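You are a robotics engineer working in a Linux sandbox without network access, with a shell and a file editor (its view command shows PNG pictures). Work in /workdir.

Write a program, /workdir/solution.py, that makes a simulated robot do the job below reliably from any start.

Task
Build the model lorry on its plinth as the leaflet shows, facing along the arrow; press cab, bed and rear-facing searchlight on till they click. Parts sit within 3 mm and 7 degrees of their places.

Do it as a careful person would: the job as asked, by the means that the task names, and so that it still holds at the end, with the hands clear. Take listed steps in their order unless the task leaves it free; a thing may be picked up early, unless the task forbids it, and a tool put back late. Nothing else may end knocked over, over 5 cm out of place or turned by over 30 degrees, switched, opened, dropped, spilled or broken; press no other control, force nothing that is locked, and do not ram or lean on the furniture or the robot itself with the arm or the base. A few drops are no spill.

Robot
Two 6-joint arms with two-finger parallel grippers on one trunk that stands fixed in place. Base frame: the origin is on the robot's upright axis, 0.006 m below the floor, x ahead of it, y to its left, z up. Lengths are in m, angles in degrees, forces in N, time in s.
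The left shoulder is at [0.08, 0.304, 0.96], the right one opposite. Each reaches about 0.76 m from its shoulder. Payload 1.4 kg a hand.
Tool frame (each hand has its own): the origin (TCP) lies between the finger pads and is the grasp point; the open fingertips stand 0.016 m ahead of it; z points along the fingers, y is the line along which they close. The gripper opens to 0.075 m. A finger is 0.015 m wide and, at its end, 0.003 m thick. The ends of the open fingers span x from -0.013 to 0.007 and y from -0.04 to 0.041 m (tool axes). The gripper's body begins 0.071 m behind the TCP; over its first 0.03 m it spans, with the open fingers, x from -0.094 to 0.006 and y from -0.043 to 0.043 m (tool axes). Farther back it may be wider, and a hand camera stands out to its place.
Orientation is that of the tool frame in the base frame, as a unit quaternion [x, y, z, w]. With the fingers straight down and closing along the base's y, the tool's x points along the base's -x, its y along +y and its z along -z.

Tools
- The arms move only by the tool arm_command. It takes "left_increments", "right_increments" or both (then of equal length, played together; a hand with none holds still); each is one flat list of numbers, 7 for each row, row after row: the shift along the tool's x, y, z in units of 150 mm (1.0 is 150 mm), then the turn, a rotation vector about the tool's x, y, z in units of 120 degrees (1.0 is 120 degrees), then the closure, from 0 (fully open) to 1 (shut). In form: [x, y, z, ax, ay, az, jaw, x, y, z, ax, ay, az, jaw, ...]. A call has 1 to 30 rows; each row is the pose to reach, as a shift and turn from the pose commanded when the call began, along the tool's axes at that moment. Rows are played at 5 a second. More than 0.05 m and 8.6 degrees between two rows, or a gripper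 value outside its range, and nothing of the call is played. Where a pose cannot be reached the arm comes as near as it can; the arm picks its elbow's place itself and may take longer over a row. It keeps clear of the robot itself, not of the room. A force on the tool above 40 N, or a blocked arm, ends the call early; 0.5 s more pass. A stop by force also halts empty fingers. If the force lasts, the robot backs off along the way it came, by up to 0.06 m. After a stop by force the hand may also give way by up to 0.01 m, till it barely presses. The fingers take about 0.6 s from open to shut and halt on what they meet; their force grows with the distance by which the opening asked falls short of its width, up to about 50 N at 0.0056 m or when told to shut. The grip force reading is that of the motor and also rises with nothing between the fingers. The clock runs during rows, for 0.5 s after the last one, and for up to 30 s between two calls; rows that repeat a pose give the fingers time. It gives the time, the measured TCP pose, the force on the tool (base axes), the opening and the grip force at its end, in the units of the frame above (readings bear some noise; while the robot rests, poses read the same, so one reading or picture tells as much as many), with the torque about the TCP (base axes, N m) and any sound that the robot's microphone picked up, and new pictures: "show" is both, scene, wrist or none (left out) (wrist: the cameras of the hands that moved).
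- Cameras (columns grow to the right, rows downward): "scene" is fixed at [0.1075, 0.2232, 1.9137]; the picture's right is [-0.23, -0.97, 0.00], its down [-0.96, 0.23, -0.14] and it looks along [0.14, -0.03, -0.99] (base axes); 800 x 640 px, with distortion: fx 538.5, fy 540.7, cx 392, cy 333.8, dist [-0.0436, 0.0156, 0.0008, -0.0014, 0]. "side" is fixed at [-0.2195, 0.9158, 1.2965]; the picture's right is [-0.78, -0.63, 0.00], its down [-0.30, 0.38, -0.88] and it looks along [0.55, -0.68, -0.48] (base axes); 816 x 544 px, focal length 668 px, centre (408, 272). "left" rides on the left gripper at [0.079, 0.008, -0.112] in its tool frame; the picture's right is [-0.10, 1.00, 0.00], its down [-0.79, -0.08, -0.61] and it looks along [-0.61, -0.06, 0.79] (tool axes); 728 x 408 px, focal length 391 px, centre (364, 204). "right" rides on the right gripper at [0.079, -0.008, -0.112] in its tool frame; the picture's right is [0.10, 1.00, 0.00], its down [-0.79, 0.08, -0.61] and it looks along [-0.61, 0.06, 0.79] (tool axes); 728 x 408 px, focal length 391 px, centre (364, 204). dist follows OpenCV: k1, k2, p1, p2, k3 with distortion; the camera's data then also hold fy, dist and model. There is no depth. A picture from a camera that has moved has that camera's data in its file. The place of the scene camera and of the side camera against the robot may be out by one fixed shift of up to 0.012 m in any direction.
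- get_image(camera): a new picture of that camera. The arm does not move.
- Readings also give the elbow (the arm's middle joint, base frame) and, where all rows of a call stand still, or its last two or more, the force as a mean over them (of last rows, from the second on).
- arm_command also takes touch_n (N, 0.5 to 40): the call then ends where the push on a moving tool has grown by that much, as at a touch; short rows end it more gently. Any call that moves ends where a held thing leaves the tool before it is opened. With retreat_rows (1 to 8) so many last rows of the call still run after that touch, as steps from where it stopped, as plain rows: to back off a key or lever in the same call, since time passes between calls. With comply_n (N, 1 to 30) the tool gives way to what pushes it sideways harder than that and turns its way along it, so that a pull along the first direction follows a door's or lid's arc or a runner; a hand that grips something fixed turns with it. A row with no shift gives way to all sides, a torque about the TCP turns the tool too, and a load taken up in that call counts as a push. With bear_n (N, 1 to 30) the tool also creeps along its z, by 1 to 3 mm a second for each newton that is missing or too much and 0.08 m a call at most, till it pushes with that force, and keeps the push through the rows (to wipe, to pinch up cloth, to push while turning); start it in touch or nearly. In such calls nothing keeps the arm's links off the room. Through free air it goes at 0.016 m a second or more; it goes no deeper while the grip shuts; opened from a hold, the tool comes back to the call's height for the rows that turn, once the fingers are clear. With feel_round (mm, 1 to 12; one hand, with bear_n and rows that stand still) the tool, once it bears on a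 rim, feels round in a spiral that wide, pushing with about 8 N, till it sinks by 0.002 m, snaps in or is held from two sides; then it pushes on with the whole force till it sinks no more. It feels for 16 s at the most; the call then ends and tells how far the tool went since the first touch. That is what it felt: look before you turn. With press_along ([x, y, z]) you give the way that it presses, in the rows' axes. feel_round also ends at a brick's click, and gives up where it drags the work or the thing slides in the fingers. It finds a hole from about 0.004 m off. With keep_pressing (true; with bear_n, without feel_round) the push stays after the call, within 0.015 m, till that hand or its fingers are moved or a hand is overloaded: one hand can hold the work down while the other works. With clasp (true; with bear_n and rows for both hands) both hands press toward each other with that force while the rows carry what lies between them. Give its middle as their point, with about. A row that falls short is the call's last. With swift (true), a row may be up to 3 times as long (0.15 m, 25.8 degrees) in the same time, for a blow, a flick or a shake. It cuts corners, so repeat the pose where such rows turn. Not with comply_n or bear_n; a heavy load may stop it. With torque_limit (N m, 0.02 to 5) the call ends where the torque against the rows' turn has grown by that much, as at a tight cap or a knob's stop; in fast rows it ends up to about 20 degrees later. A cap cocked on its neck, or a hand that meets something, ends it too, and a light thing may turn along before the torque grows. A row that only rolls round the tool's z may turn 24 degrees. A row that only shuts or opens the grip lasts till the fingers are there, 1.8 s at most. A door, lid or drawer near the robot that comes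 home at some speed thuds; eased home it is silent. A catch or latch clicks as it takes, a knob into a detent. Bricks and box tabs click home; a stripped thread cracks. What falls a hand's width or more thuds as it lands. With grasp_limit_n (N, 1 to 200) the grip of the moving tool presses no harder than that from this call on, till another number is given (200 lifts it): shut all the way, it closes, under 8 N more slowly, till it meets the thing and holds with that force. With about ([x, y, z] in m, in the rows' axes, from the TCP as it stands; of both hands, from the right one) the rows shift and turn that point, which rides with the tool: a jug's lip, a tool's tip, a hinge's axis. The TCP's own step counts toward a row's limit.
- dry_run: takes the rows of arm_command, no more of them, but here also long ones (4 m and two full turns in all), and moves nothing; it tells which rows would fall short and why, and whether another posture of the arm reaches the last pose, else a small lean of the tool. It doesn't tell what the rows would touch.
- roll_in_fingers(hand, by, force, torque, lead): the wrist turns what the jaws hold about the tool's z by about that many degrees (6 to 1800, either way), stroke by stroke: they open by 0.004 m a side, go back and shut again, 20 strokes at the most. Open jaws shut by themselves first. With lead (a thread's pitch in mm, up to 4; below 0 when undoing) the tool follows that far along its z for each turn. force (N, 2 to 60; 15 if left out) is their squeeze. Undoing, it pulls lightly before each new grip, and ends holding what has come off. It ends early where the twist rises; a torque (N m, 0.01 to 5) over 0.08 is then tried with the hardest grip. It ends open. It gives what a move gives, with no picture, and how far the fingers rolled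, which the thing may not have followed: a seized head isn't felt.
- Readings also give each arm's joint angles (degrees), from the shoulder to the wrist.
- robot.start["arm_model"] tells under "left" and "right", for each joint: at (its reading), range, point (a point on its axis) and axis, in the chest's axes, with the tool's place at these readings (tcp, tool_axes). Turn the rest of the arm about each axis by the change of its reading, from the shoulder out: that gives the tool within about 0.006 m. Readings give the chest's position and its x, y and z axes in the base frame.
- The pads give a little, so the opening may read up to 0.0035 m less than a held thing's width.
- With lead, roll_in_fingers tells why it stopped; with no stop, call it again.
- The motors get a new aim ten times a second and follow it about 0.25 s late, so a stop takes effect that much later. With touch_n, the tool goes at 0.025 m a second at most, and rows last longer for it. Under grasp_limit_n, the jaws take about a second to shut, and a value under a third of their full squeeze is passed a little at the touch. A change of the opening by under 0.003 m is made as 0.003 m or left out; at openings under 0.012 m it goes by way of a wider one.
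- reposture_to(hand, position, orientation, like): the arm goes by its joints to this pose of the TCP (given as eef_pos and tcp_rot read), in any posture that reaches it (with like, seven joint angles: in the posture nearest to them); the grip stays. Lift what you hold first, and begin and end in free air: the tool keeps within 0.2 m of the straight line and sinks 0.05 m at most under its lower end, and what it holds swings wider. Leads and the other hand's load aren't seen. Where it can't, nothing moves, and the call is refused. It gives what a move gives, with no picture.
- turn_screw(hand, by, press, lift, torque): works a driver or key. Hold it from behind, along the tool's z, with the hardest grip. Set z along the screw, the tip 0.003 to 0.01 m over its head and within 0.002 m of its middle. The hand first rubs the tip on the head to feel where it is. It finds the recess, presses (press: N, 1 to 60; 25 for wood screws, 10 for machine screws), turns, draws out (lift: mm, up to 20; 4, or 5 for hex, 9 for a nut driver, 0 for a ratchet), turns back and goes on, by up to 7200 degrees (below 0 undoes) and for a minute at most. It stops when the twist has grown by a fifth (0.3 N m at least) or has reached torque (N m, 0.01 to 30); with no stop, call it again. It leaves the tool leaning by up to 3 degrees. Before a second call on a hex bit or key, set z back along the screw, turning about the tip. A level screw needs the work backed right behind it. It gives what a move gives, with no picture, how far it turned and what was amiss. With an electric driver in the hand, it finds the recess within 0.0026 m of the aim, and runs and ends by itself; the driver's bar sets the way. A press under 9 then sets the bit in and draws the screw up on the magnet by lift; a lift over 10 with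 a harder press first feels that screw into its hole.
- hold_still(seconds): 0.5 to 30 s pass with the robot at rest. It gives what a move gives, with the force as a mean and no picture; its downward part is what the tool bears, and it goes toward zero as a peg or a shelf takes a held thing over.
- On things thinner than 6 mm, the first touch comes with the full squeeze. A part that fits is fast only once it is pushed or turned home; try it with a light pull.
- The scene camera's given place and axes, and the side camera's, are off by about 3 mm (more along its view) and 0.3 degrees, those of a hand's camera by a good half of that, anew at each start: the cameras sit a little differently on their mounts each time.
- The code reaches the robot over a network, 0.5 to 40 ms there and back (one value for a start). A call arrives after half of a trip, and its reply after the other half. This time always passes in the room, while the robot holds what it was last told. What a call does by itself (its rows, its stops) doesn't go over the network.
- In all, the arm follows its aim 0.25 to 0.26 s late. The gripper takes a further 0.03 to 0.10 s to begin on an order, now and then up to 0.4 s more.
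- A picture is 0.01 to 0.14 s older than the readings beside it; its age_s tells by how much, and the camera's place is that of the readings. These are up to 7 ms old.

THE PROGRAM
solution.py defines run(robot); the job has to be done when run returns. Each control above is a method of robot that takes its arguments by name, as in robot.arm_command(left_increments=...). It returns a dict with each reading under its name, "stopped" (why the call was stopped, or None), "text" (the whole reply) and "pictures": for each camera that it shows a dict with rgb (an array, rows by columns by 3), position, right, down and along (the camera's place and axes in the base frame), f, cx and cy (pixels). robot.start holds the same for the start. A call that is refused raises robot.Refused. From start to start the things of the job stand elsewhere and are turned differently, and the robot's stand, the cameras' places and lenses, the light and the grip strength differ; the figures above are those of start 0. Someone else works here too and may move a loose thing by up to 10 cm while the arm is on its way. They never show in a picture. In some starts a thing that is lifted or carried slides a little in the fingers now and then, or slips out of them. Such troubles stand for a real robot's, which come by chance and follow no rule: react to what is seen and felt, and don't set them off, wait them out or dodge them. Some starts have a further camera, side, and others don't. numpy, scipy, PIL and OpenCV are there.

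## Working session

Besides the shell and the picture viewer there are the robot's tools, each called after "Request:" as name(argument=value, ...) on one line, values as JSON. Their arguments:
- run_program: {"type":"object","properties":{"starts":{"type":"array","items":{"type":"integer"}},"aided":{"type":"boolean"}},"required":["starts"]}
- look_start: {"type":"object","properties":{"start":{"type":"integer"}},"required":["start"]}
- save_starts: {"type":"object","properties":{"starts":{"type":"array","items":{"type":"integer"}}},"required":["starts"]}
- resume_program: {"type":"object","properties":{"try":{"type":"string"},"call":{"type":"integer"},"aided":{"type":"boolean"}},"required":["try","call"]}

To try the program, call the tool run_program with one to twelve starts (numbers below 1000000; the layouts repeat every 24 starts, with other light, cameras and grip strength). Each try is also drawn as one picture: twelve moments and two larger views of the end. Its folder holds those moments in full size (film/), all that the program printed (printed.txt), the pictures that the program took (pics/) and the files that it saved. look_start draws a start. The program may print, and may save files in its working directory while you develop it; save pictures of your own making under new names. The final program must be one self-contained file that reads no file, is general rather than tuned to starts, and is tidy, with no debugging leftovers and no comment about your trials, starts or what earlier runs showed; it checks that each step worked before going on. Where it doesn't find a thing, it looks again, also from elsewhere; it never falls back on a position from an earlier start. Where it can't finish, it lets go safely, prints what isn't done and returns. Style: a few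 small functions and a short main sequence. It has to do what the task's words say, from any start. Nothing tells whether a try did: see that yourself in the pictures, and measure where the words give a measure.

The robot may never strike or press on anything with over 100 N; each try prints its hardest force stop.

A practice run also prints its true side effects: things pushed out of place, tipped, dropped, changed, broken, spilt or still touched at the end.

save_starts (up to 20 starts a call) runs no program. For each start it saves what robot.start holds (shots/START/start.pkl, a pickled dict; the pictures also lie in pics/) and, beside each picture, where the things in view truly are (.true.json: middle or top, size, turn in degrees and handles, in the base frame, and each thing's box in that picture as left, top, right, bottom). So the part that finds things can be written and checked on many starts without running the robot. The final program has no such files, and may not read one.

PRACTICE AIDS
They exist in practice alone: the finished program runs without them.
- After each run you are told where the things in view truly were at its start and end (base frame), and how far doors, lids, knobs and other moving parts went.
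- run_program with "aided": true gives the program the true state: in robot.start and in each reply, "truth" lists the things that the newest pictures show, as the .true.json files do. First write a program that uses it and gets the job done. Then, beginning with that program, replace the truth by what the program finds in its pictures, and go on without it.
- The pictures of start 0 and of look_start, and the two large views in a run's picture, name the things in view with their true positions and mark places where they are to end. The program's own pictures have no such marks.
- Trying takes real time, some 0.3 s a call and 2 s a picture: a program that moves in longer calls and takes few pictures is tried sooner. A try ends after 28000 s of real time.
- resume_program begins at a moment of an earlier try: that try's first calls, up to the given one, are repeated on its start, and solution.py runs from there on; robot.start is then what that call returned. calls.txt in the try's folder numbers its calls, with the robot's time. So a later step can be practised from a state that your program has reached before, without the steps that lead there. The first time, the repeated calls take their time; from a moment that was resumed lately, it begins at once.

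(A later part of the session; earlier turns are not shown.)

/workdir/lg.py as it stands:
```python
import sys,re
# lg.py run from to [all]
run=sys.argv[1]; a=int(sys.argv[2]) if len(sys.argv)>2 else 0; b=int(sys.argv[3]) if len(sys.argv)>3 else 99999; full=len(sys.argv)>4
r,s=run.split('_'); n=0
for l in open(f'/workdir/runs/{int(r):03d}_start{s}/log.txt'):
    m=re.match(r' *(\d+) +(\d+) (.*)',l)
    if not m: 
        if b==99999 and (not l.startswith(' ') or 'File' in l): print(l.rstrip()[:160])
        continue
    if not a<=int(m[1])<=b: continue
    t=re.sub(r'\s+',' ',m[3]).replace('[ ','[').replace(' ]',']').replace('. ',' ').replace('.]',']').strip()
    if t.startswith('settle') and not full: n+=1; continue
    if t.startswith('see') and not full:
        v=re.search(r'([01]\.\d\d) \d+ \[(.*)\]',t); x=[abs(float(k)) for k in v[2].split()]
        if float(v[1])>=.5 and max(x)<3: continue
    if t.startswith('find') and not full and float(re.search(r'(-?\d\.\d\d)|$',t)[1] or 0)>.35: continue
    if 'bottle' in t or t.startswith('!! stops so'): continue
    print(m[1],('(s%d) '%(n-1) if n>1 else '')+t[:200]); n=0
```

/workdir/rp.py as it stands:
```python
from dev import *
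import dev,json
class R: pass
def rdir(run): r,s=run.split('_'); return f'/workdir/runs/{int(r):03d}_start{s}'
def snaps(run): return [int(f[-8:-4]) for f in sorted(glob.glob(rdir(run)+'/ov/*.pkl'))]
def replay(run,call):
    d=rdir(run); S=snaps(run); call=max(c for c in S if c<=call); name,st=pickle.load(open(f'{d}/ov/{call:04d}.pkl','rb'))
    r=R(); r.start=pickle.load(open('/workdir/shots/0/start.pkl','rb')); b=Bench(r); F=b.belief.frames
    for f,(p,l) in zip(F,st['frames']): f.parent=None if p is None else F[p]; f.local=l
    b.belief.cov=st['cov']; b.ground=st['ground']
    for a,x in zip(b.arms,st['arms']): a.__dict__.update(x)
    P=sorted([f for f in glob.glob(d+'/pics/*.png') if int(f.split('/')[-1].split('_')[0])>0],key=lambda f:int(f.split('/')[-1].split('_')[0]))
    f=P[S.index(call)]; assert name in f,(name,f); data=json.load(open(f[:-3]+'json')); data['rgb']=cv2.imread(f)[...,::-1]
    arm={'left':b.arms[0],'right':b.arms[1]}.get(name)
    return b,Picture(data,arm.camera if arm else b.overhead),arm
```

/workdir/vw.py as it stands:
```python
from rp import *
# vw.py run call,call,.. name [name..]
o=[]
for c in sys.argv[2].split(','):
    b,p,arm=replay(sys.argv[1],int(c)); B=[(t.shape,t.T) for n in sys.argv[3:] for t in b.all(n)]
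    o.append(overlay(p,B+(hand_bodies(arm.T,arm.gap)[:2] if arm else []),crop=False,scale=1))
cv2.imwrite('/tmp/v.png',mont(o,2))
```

```bash
cd /workdir && python3 lg.py 39_14 405 870 | cut -c1-170 | head -150
```

```text
405 PLACED radiator [[True, True], [True, True]] lorry [-0.1 1.6 0.2] [0.4 0.2 -0.2 0.5 -1 -0]
416 PLAN cab 9.2 [('r', 59, 60)]
424 (s3) gripped 57.5 59 [-1 0.2 0.7 0.3 0.1 -0.1]
432 see r cab 0.20 452 [0.1 -0.5 0.5 -0.1 -0.1 -0]
433 see l cab 0.05 575 [-0 -0.1 0.1 0 0 -0]
435 see r cab 0.20 427 [0.1 -0.7 0.6 -0.3 -0.1 -0.1]
436 see l cab 0.08 595 [-0 0.3 -0.2 -0.2 -0.1 -0]
441 (s4) see r cab 0.23 424 [0.1 -0.6 0.6 -0.4 -0.2 -0.1]
442 doubted
442 see l chassis 0.72 587 [-1.2 2.4 5.5 -3.4 -0.5 -0]
442 see l cab 0.07 534 [-0 -0.8 0.2 0.2 0.1 0.1]
447 (s4) see r cab 0.23 424 [0.1 -0.7 0.6 -0.5 -0.2 -0.1]
448 doubted
448 see l chassis 0.73 572 [1.1 -2.9 -5.7 3.1 0.7 -0.4]
448 see l cab 0.06 528 [0.1 1.5 0.1 -0.1 0.1 0.1]
456 (s7) see r cab 0.22 424 [0.1 -0.8 0.6 -0.5 -0.2 -0.1]
457 see l cab 0.04 552 [-0.2 0.8 -0.4 -0.6 -0.1 -0.1]
462 (s4) see r cab 0.23 425 [0.1 -0.8 0.6 -0.6 -0.2 -0.1]
463 see l cab 0.05 563 [-0 0.5 -0.3 -0.6 -0.1 -0.1]
470 (s7) hover [8 -9.6 31.7 -2.4 -3.7 0.5]
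474 sunk [19.2 -12.2 27.4 -3.4 -7.4 3.3]
475 shaken [22 -12.6 26.7 -3.2 -8.5 3.8]
476 see r cab 0.20 426 [0.3 -1.5 1 -1 -0.3 -0.2]
477 see l cab 0.07 557 [-0 0.1 -0 -0.1 -0 -0]
477 LOWERED cab 0 [20.9 -13 27 -3.2 -8.5 3.7]
479 see r cab 0.21 430 [0.3 -1.4 1.1 -1.1 -0.3 -0.1]
479 doubted
479 see r chassis 0.85 164 [2.9 -3.3 0.5 0 -0.1 -1.1]
480 see l cab 0.07 595 [-0.2 1.6 -0.6 -1.1 -0.1 0]
485 (s4) see r cab 0.23 429 [0.3 -1.5 1.2 -1.3 -0.4 -0.1]
486 see l cab 0.04 584 [-0.1 0.6 -0.5 -1.1 -0.2 -0.1]
499 (s11) see r cab 0.21 430 [0.3 -1.5 1.3 -1.3 -0.4 -0.1]
500 see l cab 0.05 583 [-0.1 0.5 -0.5 -1.2 -0.2 -0.1]
505 (s4) see r cab 0.20 430 [0.3 -1.5 1.3 -1.3 -0.4 -0.1]
506 see l cab 0.03 587 [-0 0.3 -0.3 -0.8 -0.1 -0.1]
510 (s4) hover [10.3 -5.5 30 -3.3 -3 0.8]
514 sunk [21.6 -5.7 25.8 -3.6 -5.8 3.1]
515 shaken [25.3 -6.2 25.9 -3.8 -6.7 3.9]
516 see r cab 0.22 422 [0.4 -2.1 1.5 -1.6 -0.5 -0.2]
516 see r chassis 0.45 150 [0.1 0.1 -0.6 -0.1 -0 -0.1]
517 doubted
517 see l cab 0.08 495 [0 0.7 0 -0.2 -0 -0]
517 LOWERED cab 1 [24.8 -5.9 26.5 -3.8 -6.8 4.1]
519 see r cab 0.22 426 [0.4 -1.9 1.7 -1.7 -0.5 -0.1]
520 doubted
520 see l cab 0.06 584 [0.1 1.8 0.1 -0.2 0.1 -0]
525 (s4) see r cab 0.21 425 [0.3 -1.9 1.7 -1.8 -0.5 -0.2]
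526 see l cab 0.06 594 [-0 0.8 -0.5 -1.1 -0.1 0]
532 (s5) see r cab 0.23 424 [0.4 -2 1.7 -1.8 -0.5 -0.2]
533 see l cab 0.06 589 [0 0.5 -0.6 -1.4 -0.2 -0.1]
540 (s6) see r cab 0.22 424 [0.4 -2 1.7 -1.8 -0.5 -0.1]
541 see l cab 0.06 583 [0 0.2 -0.3 -0.7 -0.2 -0.1]
545 (s4) hover [10.1 -1.3 28.6 -2.5 -3 1.2]
549 sunk [19.5 -2.3 26.1 -2.7 -5.3 3]
550 shaken [23.1 -1.7 26 -2.4 -6.3 3.7]
551 see r cab 0.22 421 [0.5 -2.2 1.7 -1.9 -0.6 -0.2]
552 see l cab 0.06 579 [-0 0.1 -0.1 -0.4 -0.1 -0.1]
552 LOWERED cab 2 [22.5 -1.9 26.1 -2.4 -6.3 3.8]
554 see r cab 0.22 425 [0.4 -2.1 1.8 -2 -0.5 -0.1]
555 see l cab 0.06 578 [0 0.1 -0.2 -0.5 -0.1 -0.1]
560 (s4) see r cab 0.21 424 [0.4 -2.1 1.9 -2 -0.5 -0.2]
561 see l cab 0.06 584 [0 0.1 -0.5 -1.4 -0.3 -0.1]
566 (s4) see r cab 0.23 425 [0.4 -2.2 1.8 -1.9 -0.5 -0.2]
567 see l cab 0.06 591 [0 0.2 -0.7 -1.9 -0.3 -0.1]
572 (s4) see r cab 0.21 424 [0.4 -2.1 1.9 -2 -0.5 -0.1]
573 see l cab 0.05 586 [-0 0.2 -0.4 -1.2 -0.2 -0]
578 (s5) hover [11.3 -3.5 28.1 -2.2 -3.2 1.3]
582 sunk [20.5 -4.3 25 -2.3 -5.5 3.2]
583 shaken [24.3 -3.6 24.9 -1.9 -6.5 3.8]
584 see r cab 0.21 420 [0.5 -2.3 1.8 -2 -0.6 -0.2]
585 see l cab 0.06 566 [0 0 -0.1 -0.4 -0.1 -0]
585 LOWERED cab 3 [23.7 -3.9 25.2 -1.9 -6.6 3.8]
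587 see r cab 0.22 424 [0.4 -2.2 2 -2.2 -0.6 -0.1]
588 see l cab 0.06 580 [0 0 -0.1 -0.5 -0.1 -0.1]
593 (s4) see r cab 0.23 427 [0.4 -2.2 2 -2.2 -0.6 -0.2]
594 see l cab 0.06 571 [0 0.1 -0.3 -0.9 -0.2 -0.1]
599 (s4) see r cab 0.23 427 [0.4 -2.3 2 -2.2 -0.6 -0.2]
600 see l cab 0.06 581 [0 -0 -0.5 -1.4 -0.3 -0.1]
606 (s5) see r cab 0.21 429 [0.4 -2.3 2 -2.2 -0.6 -0.2]
607 see l cab 0.06 581 [0 0.1 -0.2 -0.9 -0.2 -0.1]
611 (s4) hover [10.5 -2.8 28.1 -2.4 -2.8 1.2]
615 sunk [22.1 -3.5 24.5 -2.9 -5.7 3.5]
616 shaken [25.6 -4.1 24.5 -3 -6.7 3.8]
617 see r cab 0.22 424 [0.5 -2.6 2.1 -2.2 -0.6 -0.2]
618 see l cab 0.06 561 [0 0 -0.1 -0.4 -0.1 -0.1]
618 LOWERED cab 4 [24.9 -4.3 24.9 -3 -6.8 3.9]
620 see r cab 0.22 427 [0.5 -2.4 2.3 -2.5 -0.6 -0.2]
621 see l cab 0.06 578 [0 -0 -0.2 -0.5 -0.1 -0.1]
626 (s4) see r cab 0.23 429 [0.4 -2.4 2.3 -2.6 -0.6 -0.2]
627 see l cab 0.06 588 [0 0.1 -0.4 -1.4 -0.3 -0.1]
635 (s7) see r cab 0.23 430 [0.4 -2.4 2.4 -2.6 -0.6 -0.2]
636 see l cab 0.06 579 [0 0.1 -0.4 -1.4 -0.2 -0.1]
642 (s5) see r cab 0.20 430 [0.4 -2.5 2.4 -2.4 -0.5 -0.2]
643 see l cab 0.06 578 [0 -0 -0.4 -1.5 -0.3 -0.1]
648 (s5) hover [8.2 -2.2 28 -2.3 -2.2 0.6]
652 sunk [19.5 -2.1 24.9 -2.6 -4.6 2.7]
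653 shaken [23.4 -2.4 24.4 -2.4 -5.7 3.1]
654 see r cab 0.21 427 [0.5 -2.7 2.3 -2.5 -0.7 -0.2]
654 doubted
654 see r chassis 0.57 140 [-1.7 3.8 2.3 -1.8 -0.3 0.1]
655 doubted
655 see l chassis 0.69 527 [-0.3 3 3.7 -2.5 -0.5 -0.4]
655 see l cab 0.07 574 [0.3 0.9 0.4 0.1 0 -0.2]
655 LOWERED cab 5 [17.8 -3.5 23.7 -2.5 -7.5 3.2]
657 see r cab 0.19 430 [0.4 -2.5 2.5 -2.5 -0.5 -0.1]
658 doubted
658 see l chassis 0.71 557 [0.7 -2 -3.9 2.1 0.4 -0.2]
658 see l cab 0.06 571 [0 3 0 -0.7 0.1 0.2]
665 (s6) see r cab 0.21 430 [0.4 -2.6 2.5 -2.5 -0.5 -0.2]
666 see l cab 0.06 576 [-0 0.4 -0.4 -1.2 -0.2 -0]
671 (s4) see r cab 0.22 430 [0.4 -2.6 2.6 -3 -0.6 -0.2]
672 see l cab 0.05 577 [0 0.3 -0.3 -1.1 -0.2 -0]
677 (s4) see r cab 0.21 429 [0.4 -2.6 2.6 -2.6 -0.5 -0.2]
678 see l cab 0.06 566 [0 0.2 -0.3 -1.3 -0.2 -0]
683 (s5) hover [8.1 -2 28 -2.3 -2 0.8]
687 sunk [18.9 -2.5 24.5 -2.5 -4.3 2.8]
688 shaken [23 -3.3 24.7 -2.5 -5.3 3.3]
689 see r cab 0.21 427 [0.5 -2.8 2.4 -2.4 -0.6 -0.2]
690 doubted
690 see l cab 0.08 559 [0.3 0.3 0.6 0.3 0 -0.1]
690 LOWERED cab 6 [22.4 -4.2 25 -2.5 -5.4 3.2]
690 TROUBLE the cab does not go in
698 see r cab 0.18 482 [1.3 -2.4 2.9 2.2 1.3 0.1]
700 see r cab 0.01 478 [-0 0.1 -0.1 -0.1 -0 0]
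707 (s6) see r cab 0.01 475 [-0.1 0.3 -0.3 -0.4 -0.2 -0]
712 (s4) see r cab 0.01 475 [-0 0 -0 -0 -0 -0]
717 (s4) see r cab 0.01 475 [-0 0 -0 -0 -0 -0]
721 (s4) hover [-0.5 26.8 42.6 10.1 3.7 -4.7]
725 sunk [-4.5 51.7 50.7 25.9 13.6 -9.3]
726 shaken [-4.3 53.4 51 27.4 14.4 -9.8]
727 see r cab 0.03 471 [0.2 -0.6 0.1 0.8 0.3 -0]
727 LOWERED cab 0 [-4.3 53.4 51 27.4 14.4 -9.8]
729 see r cab 0.01 475 [0 -0 -0 -0 -0 0]
735 (s5) see r cab 0.01 475 [-0 0 -0.1 -0.1 -0 0]
740 (s4) see r cab 0.01 475 [0 0 -0 -0 -0 -0]
745 (s4) see r cab 0.01 475 [0 -0 0 0 0 -0]
749 (s4) hover [0.9 2.5 7 0.6 0.4 -1.1]
752 sunk [-1.7 7.6 -1.1 2.6 2.4 -1.2]
753 see r cab 0.01 475 [0 -0.1 0.1 0.1 0 0]
753 LOWERED cab 1 [-1.7 7.6 -1.1 2.6 2.4 -1.2]
764 gone cab 0.03
766 PLAN cab 13.3 [('r', 59, 60)]
769 see r cab 0.99 372 [-2 3.2 0.7 0.1 -0.2 0.2]
776 (s4) gripped 57.5 59 [-0.1 0.3 0.4 0.2 0 0.4]
785 see l cab 0.27 586 [0.1 -0.1 -0.9 -0.6 -0.2 0]
788 see l cab 0.28 561 [0.1 0.1 -0.6 -0.4 -0.2 -0]
793 (s3) see l cab 0.28 524 [0.1 -0.1 -0.7 -0.6 -0.2 -0]
801 (s6) see l cab 0.25 509 [0 -0 -0.5 -0.4 -0.2 -0]
806 (s3) see l cab 0.26 519 [0 -0 -0.5 -0.3 -0.1 -0]
809 (s2) see r cab 0.49 381 [-0 0.1 0 -0.1 0 0]
```

```bash
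cd /workdir && python3 lg.py 39_3 578 800 | cut -c1-220 | head -90
```

```text
580 PLACED spare wheel [[True, True], [True, True]] lorry [-0.8 1.7 -0.5] [-1.1 -0.1 1.1 -0.4 -0.7 0.1]
592 doubted
592 see r side board 0.92 220 [-1.1 -0.3 -0.3 4.3 -9.8 0.1]
592 see r side board 0.94 213 [-1 -0.2 -0.5 4 -8.9 0.1]
592 SHIFT slotted block 44.95 19
595 doubted
595 see r slotted block 0.78 205 [3.6 2.7 -0.1 0.3 -1.6 -0.9]
598 (s2) doubted
602 (s2) doubted
602 see r slotted block 0.81 239 [2.3 3.5 1.2 0.4 -0 -0.3]
606 (s2) gripped 59.0 60 [0.7 -0.3 0.8 1.2 0 0]
608 see r slotted block 0.42 285 [0.2 0.1 0.3 -0.1 0 0]
609 !! stopped in row 7 (right hand): the held thing left the tool; the commanded pose is now the measured one
609 TROUBLE the right arm was stopped: stopped in row 7 (right hand): the held thing left the tool; the commanded pose is now the measured one
620 find s slotted block 0.27 0.26 0.14 [659.5 -47.1 738.9] [-0 0 1]
624 find r slotted block 0.23 0.17 0.10 [657.9 -48.2 739] [-0 -0 1]
624 see r slotted block 0.42 544 [-0.2 0.1 -0.5 0 -0.1 -0.8]
624 doubted
624 see r side board 0.78 165 [26.2 13.4 4 1.1 1.7 1.1]
624 SHIFT slotted block inf 149
624 TROUBLE no better place for the slotted block
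633 see r slotted block 0.47 351 [0 0.1 -0.3 0 -0.1 -0]
633 doubted
633 see r side board 0.59 247 [23.4 9.9 3.4 -1.3 5 0.5]
633 see r tail board 0.94 105 [1.4 1.6 1.9 -2.1 5.6 0.5]
633 SHIFT slotted block inf 149
633 TROUBLE no better place for the slotted block
642 doubted
642 see r slotted block 0.48 307 [4.4 3.2 -5.4 -0.4 -1.2 -0.6]
642 see r side board 0.25 186 [1.3 -0.6 -0.9 -0.4 -0.1 -0]
642 doubted
642 see r tail board 0.95 105 [4 2.9 0.8 0.1 1.4 1.1]
642 SHIFT slotted block 57.25 29
645 see r slotted block 0.42 287 [-0.1 0.3 0.3 -0.2 -0.1 -0.1]
647 (s1) see r slotted block 0.37 294 [-0.5 -0.2 -0.2 -0.1 -0 -0]
651 (s2) see r slotted block 0.26 328 [-0.5 -0.3 0.1 -0.1 0 -0]
651 TROUBLE the slotted block is not where it was
663 doubted
663 see r slotted block 0.52 323 [4.6 2.5 -4.7 -0.4 -1.7 -1.2]
663 see r side board 0.27 186 [1.2 -0.6 -0.7 -0.5 -0 -0.1]
663 see r side board 0.73 179 [-2.6 -1.4 3.2 0.3 1.2 1]
663 doubted
663 see r tail board 0.95 105 [3.9 2.8 0.8 0.1 1.6 1.3]
663 SHIFT slotted block 61.14 29
666 doubted
666 see r slotted block 0.46 286 [0.7 0.1 0.3 -0.2 -0.6 -0.2]
672 (s4) see r slotted block 0.33 329 [-0.8 -0.8 0.3 -0.2 0 -0.4]
674 gripped 59.0 60 [-0.6 0 0.6 -0.2 0.8 0.8]
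676 see r slotted block 0.27 275 [-0.2 -0.1 -0.2 -0.1 0.1 0]
679 see r slotted block 0.21 270 [0 -0.1 -0.2 -0.1 -0.2 0]
681 see r slotted block 0.20 273 [0 -0.1 -0.2 -0.1 -0.2 0]
683 (s1) see r slotted block 0.19 274 [0 -0.1 -0.3 -0.1 -0.2 0]
683 hover [3.5 0.7 3.6 -0.3 -0.7 -1.3]
685 sunk [1 2.8 -1 0.3 -0.2 -0.9]
686 see r slotted block 0.20 276 [0 -0.1 -0.4 -0.1 -0.1 0]
686 LOWERED slotted block 0 [1 2.8 -1 0.3 -0.2 -0.9]
702 find l slotted block 0.20 0.18 0.11 [305.3 142.1 738.7] [0 -0 1]
702 find l slotted block 0.20 0.16 0.11 [305.3 142.1 738.7] [0 -0 1]
702 see l slotted block 0.42 464 [-0 -0 -0.5 -0.4 0.3 -0]
702 see l side board 0.36 246 [2.4 1.5 -0.5 -1.7 -0.6 0.1]
702 doubted
702 see l side board 0.58 188 [-0.6 1.3 -0.1 -9.2 -2.9 0.4]
702 see l tail board 0.67 99 [-0.9 -1.9 -0.3 6.5 1.8 0.7]
705 find l slotted block 0.28 0.22 0.13 [305.7 141.8 738.8] [0 0 1]
705 find l slotted block 0.28 0.21 0.13 [305.7 141.8 738.8] [0 0 1]
705 see l side board 0.47 178 [-4.1 0.4 -1.6 -6.7 -2.2 -0.6]
705 see l side board 0.36 193 [0.2 -0.4 0.1 -0.2 0 0.2]
705 PLAN side board 11.4 [('l', 5, 10)]
723 (s12) TROUBLE the fingers do not get round the side board
733 see l radiator 0.00 0 [0 0 0 0 0 0]
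740 find l slotted block 0.32 0.20 0.13 [304.4 139.3 738.5] [-0 -0 1]
740 see l side board 0.47 183 [-0.6 1.5 -1.7 -6.6 -1.9 0.1]
740 see l side board 0.35 193 [0.2 -0.5 0.2 -0.1 0 0]
740 PLAN side board 15.0 [('l', 5, 0)]
749 (s3) doubted
749 see l side board 0.70 185 [-7.9 -3.6 -1.7 -0.3 1.1 -0.7]
759 (s8) see l slotted block 0.44 611 [0.5 -2.8 -0.3 -0.1 -0.1 -0]
759 see l side board 0.36 253 [-0.2 -0.7 -0.5 0.2 0.6 -0.3]
770 (s9) TROUBLE the fingers do not get round the side board
787 find l slotted block 0.33 0.21 0.13 [306.8 135.2 738.5] [0 -0 1]
787 see l side board 0.57 181 [-3.7 0.5 -1.8 -7.2 -2.3 -0.3]
787 see l side board 0.39 192 [0.4 -0.4 0.2 -0.1 0.1 0]
787 see l tail board 0.82 129 [-3.4 0.8 -0.4 -7.7 -2.6 -0.1]
787 PLAN side board 18.2 [('l', 5, 10)]
790 see l slotted block 0.31 719 [0.2 -0.1 0.4 0.1 0 -0.1]
790 doubted
790 see l side board 0.55 161 [3.5 16.4 -1.1 -0.9 -1 -0.4]
790 TROUBLE the side board is not where it was
```

```bash
cd /workdir && python3 lg.py 39_14 405 436 all | cut -c1-170 | grep -v settle; python3 lg.py 39_14 754 870 | cut -c1-170 | grep -v " see " ; python3 vw.py 39_14 419,426,432,433 cab
```

```text
405 see r chassis 0.81 488 [-0 0 0 -0 -0 0]
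405 see r radiator 0.86 133 [0 -0.1 -0.1 -0.1 0.2 0.1]
405 PLACED radiator [[True, True], [True, True]] lorry [-0.1 1.6 0.2] [0.4 0.2 -0.2 0.5 -1 -0]
416 find r cab 0.69 0.27 0.20 [325.5 -159 762.3] [-1 -0 0.1]
416 see r cab 0.95 405 [-0 -0 0.1 0 -0 -0]
416 PLAN cab 9.2 [('r', 59, 60)]
418 see r cab 1.00 364 [0.4 0.4 0.6 0 -0 0.2]
420 see r cab 1.00 373 [0.3 -0.5 0.1 0 -0 -0]
422 see r cab 0.96 500 [-0.5 0.5 0.1 0 -0 0.1]
424 gripped 57.5 59 [-1 0.2 0.7 0.3 0.1 -0.1]
426 see r cab 0.89 431 [-0.2 0.2 0.3 0.2 -0.1 0.3]
432 see r cab 0.20 452 [0.1 -0.5 0.5 -0.1 -0.1 -0]
432 see r chassis 0.83 104 [-2 -0.1 -0.5 -0 0 0.1]
433 see l chassis 0.79 620 [-0.4 0.3 -1 0.2 0.1 0.2]
433 see l cab 0.05 575 [-0 -0.1 0.1 0 0 -0]
435 see r cab 0.20 427 [0.1 -0.7 0.6 -0.3 -0.1 -0.1]
435 see r chassis 0.75 202 [0.2 0.9 0.8 0.1 -0 -0]
436 see l chassis 0.73 625 [-0.3 1.7 0.1 0 0 -0.1]
436 see l cab 0.08 595 [-0 0.3 -0.2 -0.2 -0.1 -0]
764 gone cab 0.03
766 PLAN cab 13.3 [('r', 59, 60)]
776 (s4) gripped 57.5 59 [-0.1 0.3 0.4 0.2 0 0.4]
822 (s11) hover [0.2 -0.7 12.9 -0.7 0.4 -0.8]
823 sunk [0.1 0.4 6.3 -0.3 0.6 -0.7]
824 shaken [0.6 0.3 2.6 -0 0.6 -0.7]
825 bore [1.1 -0.2 1.3 -0.1 -0.9 0.7]
827 LOWERED cab 0 [0.7 -0.3 2 -0.1 -0.9 0.9]
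827 WEAK 4.0
830 UNCLICKED [0.6 -0 2.4 -0 -1 1.1]
836 doubted
836 PLACED cab [[True, True], [True, True]] lorry [1.1 0.8 -0.4] [-3.5 0.6 1.5 0.3 -1.5 3.5]
844 doubted
851 gripped 57.3 59 [0.2 0.3 -0.2 -0.1 -0 0.2]
852 AGAIN strength 34 lean 0 57.3 [-2.7 -0.5 0.9 -0.4 0.3 -0.4]
853 pressed 8.29 [0.1 0.1 0.2 -0 -0 0] [0.7, -0.1, 8.7]
854 pressed 12.57 [0 0.1 -0.2 -0 -0 -0] [1.4, -0.6, 10.4]
855 pressed 16.86 [0.2 -0 -0.7 -0.1 -0 0] [0.0, -0.7, 16.0]
856 pressed 21.14 [0.1 -0 -1.3 -0.1 -0 0] [-0.8, 0.5, 21.0]
857 pressed 25.43 [-0.5 -0.2 -3.2 -0.2 0.1 0] [0.1, 0.8, 24.9]
858 pressed 29.71 [-2.5 0.6 -6.8 0.1 0.7 0] [-1.0, 1.2, 28.4]
859 pressed 34.0 [-2.9 0.6 -8.3 0.1 0.9 0] [2.3, 0.3, 32.6]
865 PLACED cab [[True, True]] lorry [1.2 0.5 -0.4] [-3.3 -0.3 -0 -0.1 0 -0.7]
```

View /tmp/v.png

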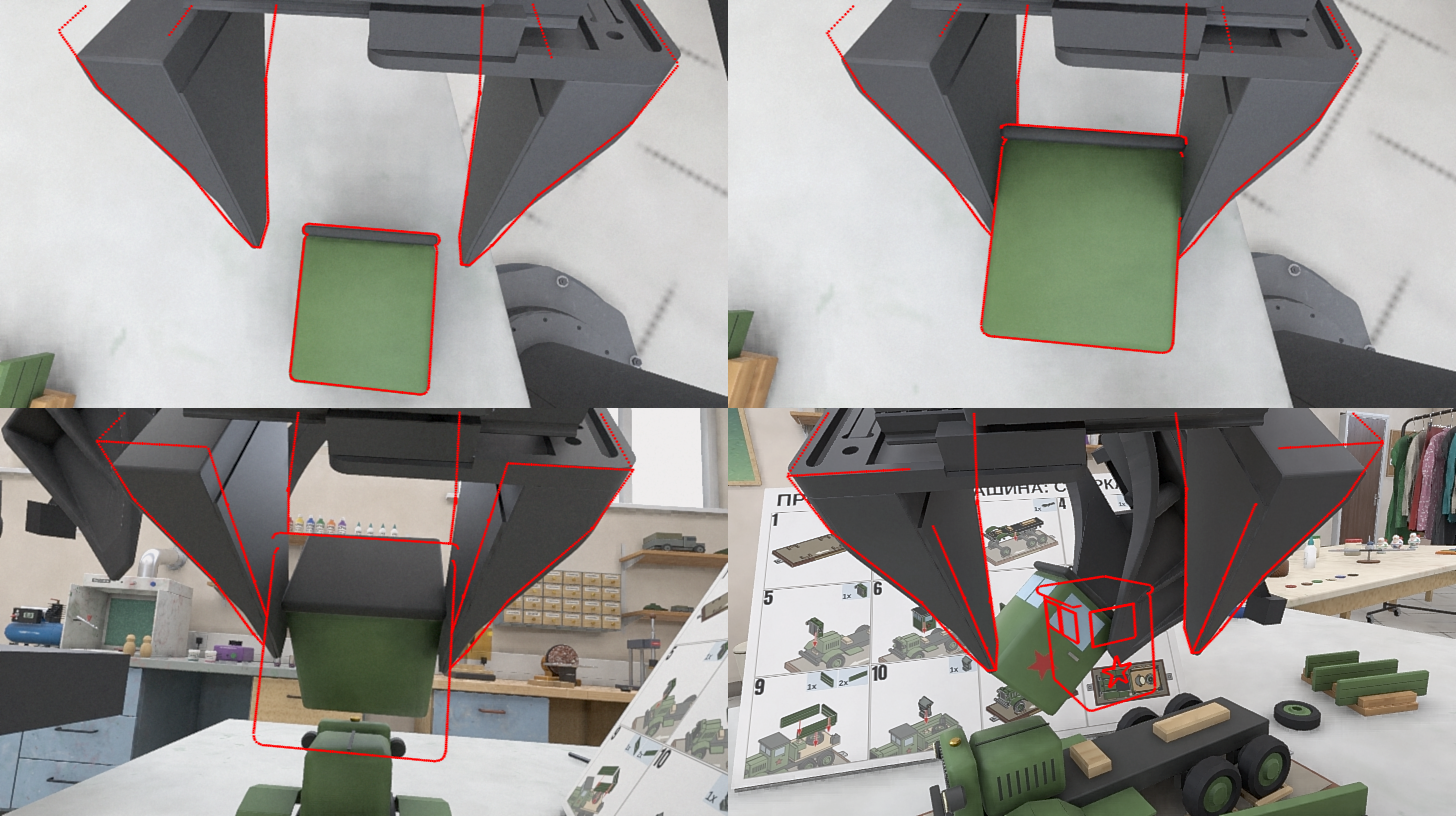

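```bash
cd /workdir && cat src/f_bench.py src/h_look.py
```

```text
# ---------------------------------------------------------------- the bench

MODEL_ERROR = spread(0.12, 0.08)
ARM_DOUBT = spread(4, 0.7)
PLACE_DOUBT = spread((4, 4, 2), (2, 2, 5))
FALL_DOUBT = spread(8, 8)
SLOT_PLAY = spread((2, 0.4, 0.3), (2, 0.3, 0.7))


class Bench:
    """The robot and the things on its table."""

    def __init__(self, robot):
        self.robot, self.belief = robot, Belief()
        self.arms = [Arm(self.belief, robot, side) for side in ("left", "right")]
        self.overhead = Frame(self.belief, None, Picture(robot.start["pictures"]["scene"]).T, spread(7, 0.3))
        self.table = Frame(self.belief, None, shift(0, 0, 740), spread((0, 0, 12), 0))
        kinds = [plinth(), LEAFLET, bottle(), chassis(), bed(), block(), cab(), spare(), *[axle()] * 3, bonnet(),
                 radiator(), searchlight(), SIDE_BOARD, SIDE_BOARD, TAIL_BOARD]
        self.things = [Thing(self.belief, kind) for kind in kinds]
        self.ground, self.in_doubt = None, False
        self.block, self.slots = self["slotted block"], dict(zip(self.things[-3:], SLOTS))
        for board_, slot in self.slots.items():
            board_.attach(self.block, self.block.T @ slot, SLOT_PLAY)

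    def all(self, name):
        return [thing for thing in self.things if thing.name == name]

    def __getitem__(self, name):
        return self.all(name)[0]

    def other(self, arm):
        return self.arms[arm is self.arms[0]]

    def on(self, frame):
        return [thing for thing in self.things if thing.parent is frame]

    def on_table(self, thing):
        return thing.parent is self.table and thing.corners[:, 2].min() < self.table.T[2, 3] + 6

    def bodies(self, without=()):
        things = [(thing.shape, thing.T) for thing in self.things if thing.parent and thing not in without]
        return things + [(STAND, SAME)] + [body for arm in self.arms if arm not in without for body in arm.bodies()]

    def snap(self, arm=None):
        name = arm.side if arm else "scene"
        data = self.robot.get_image(camera=name)["pictures"][name]
        trace("snap", self, name)
        return Picture(data, arm.camera if arm else self.overhead)

    def group(self, thing, with_boards=True):
        """The shapes to look for, which include what rides on the chassis or in the block, and all other bodies."""
        riders = self.on(thing) if thing.name == "chassis" or (with_boards and thing is self.block) else []
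        return [(thing.shape, SAME)] + [(t.shape, t.local) for t in riders], self.bodies([thing] + riders)

    def see(self, picture, thing, doubts=None, least=0.42):
        """Measures a thing near where it is expected, or as far off as the doubts in some frames allow.

        Returns whether it is there, or None where too little of it would show.
        """
        (members, others), doubts = self.group(thing, False), doubts or {thing: PLACE_DOUBT}
        H, cov = self.belief.relative(thing, picture.frame)
        fit = Fit(picture, members, thing.T, cov + 4 * MODEL_ERROR, others)
        step = between(thing.T, fit.T)
        surprised = step @ fit.prior @ step > 18
        if fit.count >= 60 and (surprised or fit.score < 0.75):
            wide = cov + sum(H[:, frame.slot] @ doubt @ H[:, frame.slot].T for frame, doubt in doubts.items())
            other = Fit(picture, members, thing.T, wide + 4 * MODEL_ERROR, others)
            if other.score > max(fit.score + (-0.02 if surprised else 0.04 + 10 / fit.count), least + 15 / fit.count):
                fit, cov = other, wide
                for frame, doubt in doubts.items():
                    frame.loosen(doubt)
                trace("doubted")
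        trace("see", picture, thing, fit, (members, others))
        if fit.count >= 30 and fit.score >= least:
            ray = 0.004 * np.r_[thing.centre - picture.eye, 0, 0, 0]
            noise = MODEL_ERROR + np.outer(ray, ray) + 0.003 * np.diag(cov.diagonal())
            self.belief.absorb(H, fit.info, np.linalg.solve(fit.cov, between(thing.T, fit.T)), noise)
            return True
        return False if fit.count >= 60 else None

    def tops(self, spots, thing):
        """Spots of the table, raised to where a thing that falls there would land."""
        sky = spots.mean(0) + 20000 * Z
        reach = norm(spots - sky, axis=1)
        depth = cast(self.bodies([thing, *self.on(thing), *self.arms]), sky, (spots - sky) / reach[:, None])[0]
        return spots + np.maximum(reach - depth, 0)[:, None] * Z

    def find(self, picture, thing, rests, least, around=(500, 0), reach=(440, 800)):
        """Searches the table, or the part of it around a point, for a thing that lies in one of these ways."""
        search = (LeafletSearch if thing.kind is LEAFLET else Search)(picture, *self.group(thing))
        x, y = (np.arange(*both(half, middle), search.step) for half, middle in zip(np.ones(2) * reach, around))
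        grid = np.stack(np.meshgrid(x, y, [self.table.T[2, 3]]), -1)
        spots = grid.reshape(-1, 3)
        spots = np.r_[spots, self.tops(spots, thing)] if thing.astray else spots
        possible = np.ones(len(spots), bool) if self.ground is None else (self.ground[:, :2] @ spots[:, :2].T + self.ground[:, 2:]).max(0) < 110
        for spot in thing.missed_at[-2:] if picture.frame is self.overhead else ():
            possible &= norm((spots - spot)[:, :2], axis=1) > 30
        _, explained, visible = search.at(search.sight(spots + apply(rests[0], thing.shape.hull.centre)).reshape(3, len(grid), -1))
        spots = np.unique(spots[possible & (visible & (explained < 0.85)).ravel() | (thing.kind is LEAFLET)], axis=0)
        guesses = []
        for rest in rests if len(spots) else ():
            rough = [search.climb(T, lying(search.step, 9), 100) for T in search.sweep(rest, spots, 12)]
            guesses += [search.polish(T) for T, _ in sorted(rough, key=lambda guess: -guess[1])[:5 if rest is thing.rest else 2]]
        taken = [other.T for other in self.all(thing.name) if other.parent and other is not thing]
        guesses = [(T, score) for T, score in guesses if all(norm((T - other)[:2, 3]) > 15 for other in taken)]
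        T, score = max(guesses, key=lambda guess: guess[1], default=(SAME, 0))
        trace("find", picture, thing, T, score, guesses)
        if thing is self.block and self.ground is not None and apart(T, thing.T)[1] > 90:
            unturned, rival = search.polish(T @ turn(Z, 180))
            T = unturned if rival > score - 0.04 else T
        if score >= least:
            leans = thing.astray and search.polish(T, FALL_DOUBT)[1] > 1.1 * score
            thing.attach(self.table, T, lying(200, 20))
            H, _ = self.belief.relative(thing, picture.frame)
            self.belief.absorb(H, np.linalg.inv(spread((2, 2, 300), (30, 30, 3))), np.zeros(6), MODEL_ERROR)
            thing.loosen(leans * FALL_DOUBT)
        return score >= least


# ---------------------------------------------------------------- moving about and looking

def travel(bench, arm, joints, margin=18):
    """Moves to a posture by a clear way, gently with a load, and with a detour where the robot keeps farther from itself."""
    if np.abs(joints - arm.joints).max() < 0.01:
        return None
    for first_attempt in (0, 6, 12, 18):
        with contextlib.suppress(Barred):
            return arm.follow(paced(route(bench, arm, joints, margin, first_attempt), 0.025 if bench.on(arm) else 0.08))
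    raise Trouble(f"the {arm.side} arm would not get there")


def park(bench, arm, swing=105, margin=25):
    joints = np.radians([swing * arm.outward, -15, 115, 72, 0, 0])
    if np.abs(joints - arm.joints).max() > 0.1:
        travel(bench, arm, joints, margin)


def survey(bench):
    """Checks from overhead that the loose things are still in their places, and finds those that are not."""
    first = bench.ground is None
    for arm in bench.arms:
        park(bench, arm, margin=50 if first else 25)
    picture = bench.snap()
    for thing in bench.things[0 if first else 3:]:
        if not thing.parent:
            bench.find(picture, thing, thing.kind.rests if thing.astray else [thing.rest], 0.15)
    for thing in bench.things[3:]:
        if bench.on_table(thing):
            score = Search(picture, *bench.group(thing)).climb(thing.T, lying(4, 3), 60)[1]
            if score < 0.1:
                trace("gone", thing.name, score)
                bench.find(picture, thing, [thing.rest], 0.16 + max(score, 0))


def look_at(bench, points, distance, margin=20, without=()):
    """Takes a picture of the points with the nearer hand's camera; returns that arm and the picture."""
    arm = min(bench.arms, key=lambda arm: norm(arm.base - points.mean(0)))
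    park(bench, bench.other(arm))
    arm.open_to(WIDEST)
    unlike = [joints_for(arm.base, T) for T in arm.mishaps]
    postures = viewpoints(bench, arm, points, distance, lambda ahead: 6 * np.abs(ahead[:, 2] + 0.8), margin, without, unlike)
    if not len(postures):
        raise Hidden("no hand gets a view")
    travel(bench, arm, postures[0], margin)
    return arm, bench.snap(arm)


def hunt(bench, thing):
    """Looks for a lost thing with the hands' cameras, from where it was last known outward."""
    spots = np.array(list(itertools.product(range(280, 800, 190), range(-570, 600, 190), [1])))
    spots = sorted(spots[(bench.ground @ spots.T).max(0) < 90, :2], key=lambda spot: norm(spot - thing.lost_at))
    for rank, spot in enumerate([thing.lost_at, *spots]):
        with contextlib.suppress(Trouble):
            _, picture = look_at(bench, np.array([[*spot, bench.table.T[2, 3]]]), 300, 75)
            if bench.find(picture, thing, thing.kind.rests + thing.kind.tilts * (rank < 3), 0.28, spot, 130):
                return
    raise Trouble(f"the {thing.name} is not to be found")


def recognise(bench, picture, thing):
    """Whether a thing shows at its place or, pushed or fallen over, near it."""
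    if not bench.on_table(thing) and not thing.astray:
        return bench.see(picture, thing)
    before, centre = thing.T, thing.centre
    searches = ([thing.rest], 0.3, 30), (thing.kind.rests, 0.17, 70), (thing.kind.tilts, 0.17, 50)
    for rests, least, reach in searches[1:] if thing.astray else searches[:2]:
        if bench.find(picture, thing, rests, least, centre, reach):
            unmoved = max(apart(before, thing.like(before))) < 13
            if bench.see(picture, thing, {thing: FALL_DOUBT if thing.astray else PLACE_DOUBT}, 0.3 if unmoved else 0.42):
                return True
    return False


def see_boards(bench, picture):
    """Measures the boards in the block, which stand upright or lean to one side; returns those that show."""
    for board_ in bench.on(bench.block):
        board_.attach(bench.block, bench.block.T @ bench.slots[board_], SLOT_PLAY)
        (members, others), cov = bench.group(board_), bench.belief.relative(board_, picture.frame)[1]
        lean = max((0, -11, 11), key=lambda lean: Fit(picture, members, board_.T @ rocked(lean), cov, others).score)
        board_.local = board_.local @ rocked(lean)
    return [board_ for board_ in bench.on(bench.block) if bench.see(picture, board_)]


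def inspect(bench, thing):
    """Measures a thing with a hand's camera, and returns that arm."""
    target = bench.block if thing.parent is bench.block else thing
    if not target.parent:
        hunt(bench, target)
    for _ in range(2):
        points, shown = apply(target.T, skin_of(target.kind)[::4]), []
        with contextlib.suppress(Hidden):
            arm, picture = look_at(bench, points, 190 + target.shape.hull.radius / 2, without=[target])
            shown += [target] if recognise(bench, picture, target) else []
            shown += see_boards(bench, picture) if bench.block in shown else []
            if thing in shown:
                return arm
            arm.mishaps.append(arm.T)
    missing = thing if shown else target
    missing.missed_at.append(points.mean(0))
    if missing is target or len(missing.missed_at) > 1:
        missing.lose()
    raise Trouble(f"the {missing.name} is not where it was")


def blur(bench, picture, things, pivot):
    """How uncertain a picture would leave the poses of things against one another, as a step about the pivot."""
    cov = 0
    for thing in things:
        members, others = bench.group(thing)
        edges = Edges(picture, members, thing.T, others, 250)
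        J = edges.motion @ lever(thing.T[:3, 3] - pivot)
        cov += np.linalg.inv((J.T * edges.worth ** 2) @ J + np.linalg.inv(spread(1.5, 0.5)))
    return cov


def post_watcher(bench, arm, tool, things, pivot):
    """Brings the other hand's camera to where it adds most to the arm's own view from a tool pose; returns who looks."""
    other = bench.other(arm)
    with arm.imagined_at(tool, arm.gap):
        own = arm.lens.taken_from(arm.camera.T)
        known, ray = np.linalg.inv(blur(bench, own, things, pivot)), (pivot - own.eye) / norm(pivot - own.eye)
        postures = viewpoints(bench, other, apply(things[0].T, skin_of(things[0].kind)[::3]), 175 + things[0].shape.hull.radius / 2,
                              lambda ahead: 4 * np.abs(ahead[:, 2] + 0.55) + 3 * np.abs(ahead @ ray), 30, things[:1])[:20]
        views = [other.lens.taken_from(T @ other.camera.local) for T in link_poses(other.base, postures)[-1]]
        left = [np.linalg.inv(known + np.linalg.inv(blur(bench, view, things, pivot))).diagonal() @ (1, 1, 0.3, 0, 0, 900) * (1 + 0.05 * rank)
                for rank, view in enumerate(views)]
    for posture in postures[np.argsort(left)]:
        if clearance(bench, other, posture[None], WIDEST)[0] > 22:
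            other.open_to(WIDEST)
            travel(bench, other, posture, 22)
            return [arm, other]
    return [arm]


def calibrate(bench, arm):
    """Learns the arm's errors by looking at the plinth in postures that differ from one another."""
    base, used = bench["plinth"], []
    for distance in (330, 280, 240, 240, 240, 280, 280, 280):
        margin = 55 if len(used) < 2 else 30
        postures = viewpoints(bench, arm, apply(base.T, skin_of(base.kind)[::20] * (1, 1, 0)), distance,
                              lambda ahead: 3 * np.abs(ahead[:, 2] + 0.8), margin, unlike=used)
        if len(postures):
            travel(bench, arm, postures[0], margin)
            if bench.see(bench.snap(arm), base, {arm: 2 * ARM_DOUBT}, 0.65):
                used.append(arm.joints)
        if len(used) == 5:
            break
    trace("calibrated", arm.side, np.degrees(arm.errors[:6]), arm.errors[12:] * DEG, bench.table.T[2, 3], base.T[:3, 3])


def get_ready(bench):
    """Finds the things, and learns the errors of both arms."""
    survey(bench)
    if not bench["plinth"].parent:
        raise Trouble("the plinth is not to be found")
    corners = np.concatenate([thing.corners for thing in bench.on(bench.table)])
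    bench.ground = ConvexHull(corners[:, :2]).equations
    for arm in bench.arms:
        calibrate(bench, arm)
        park(bench, arm)
    return True
```

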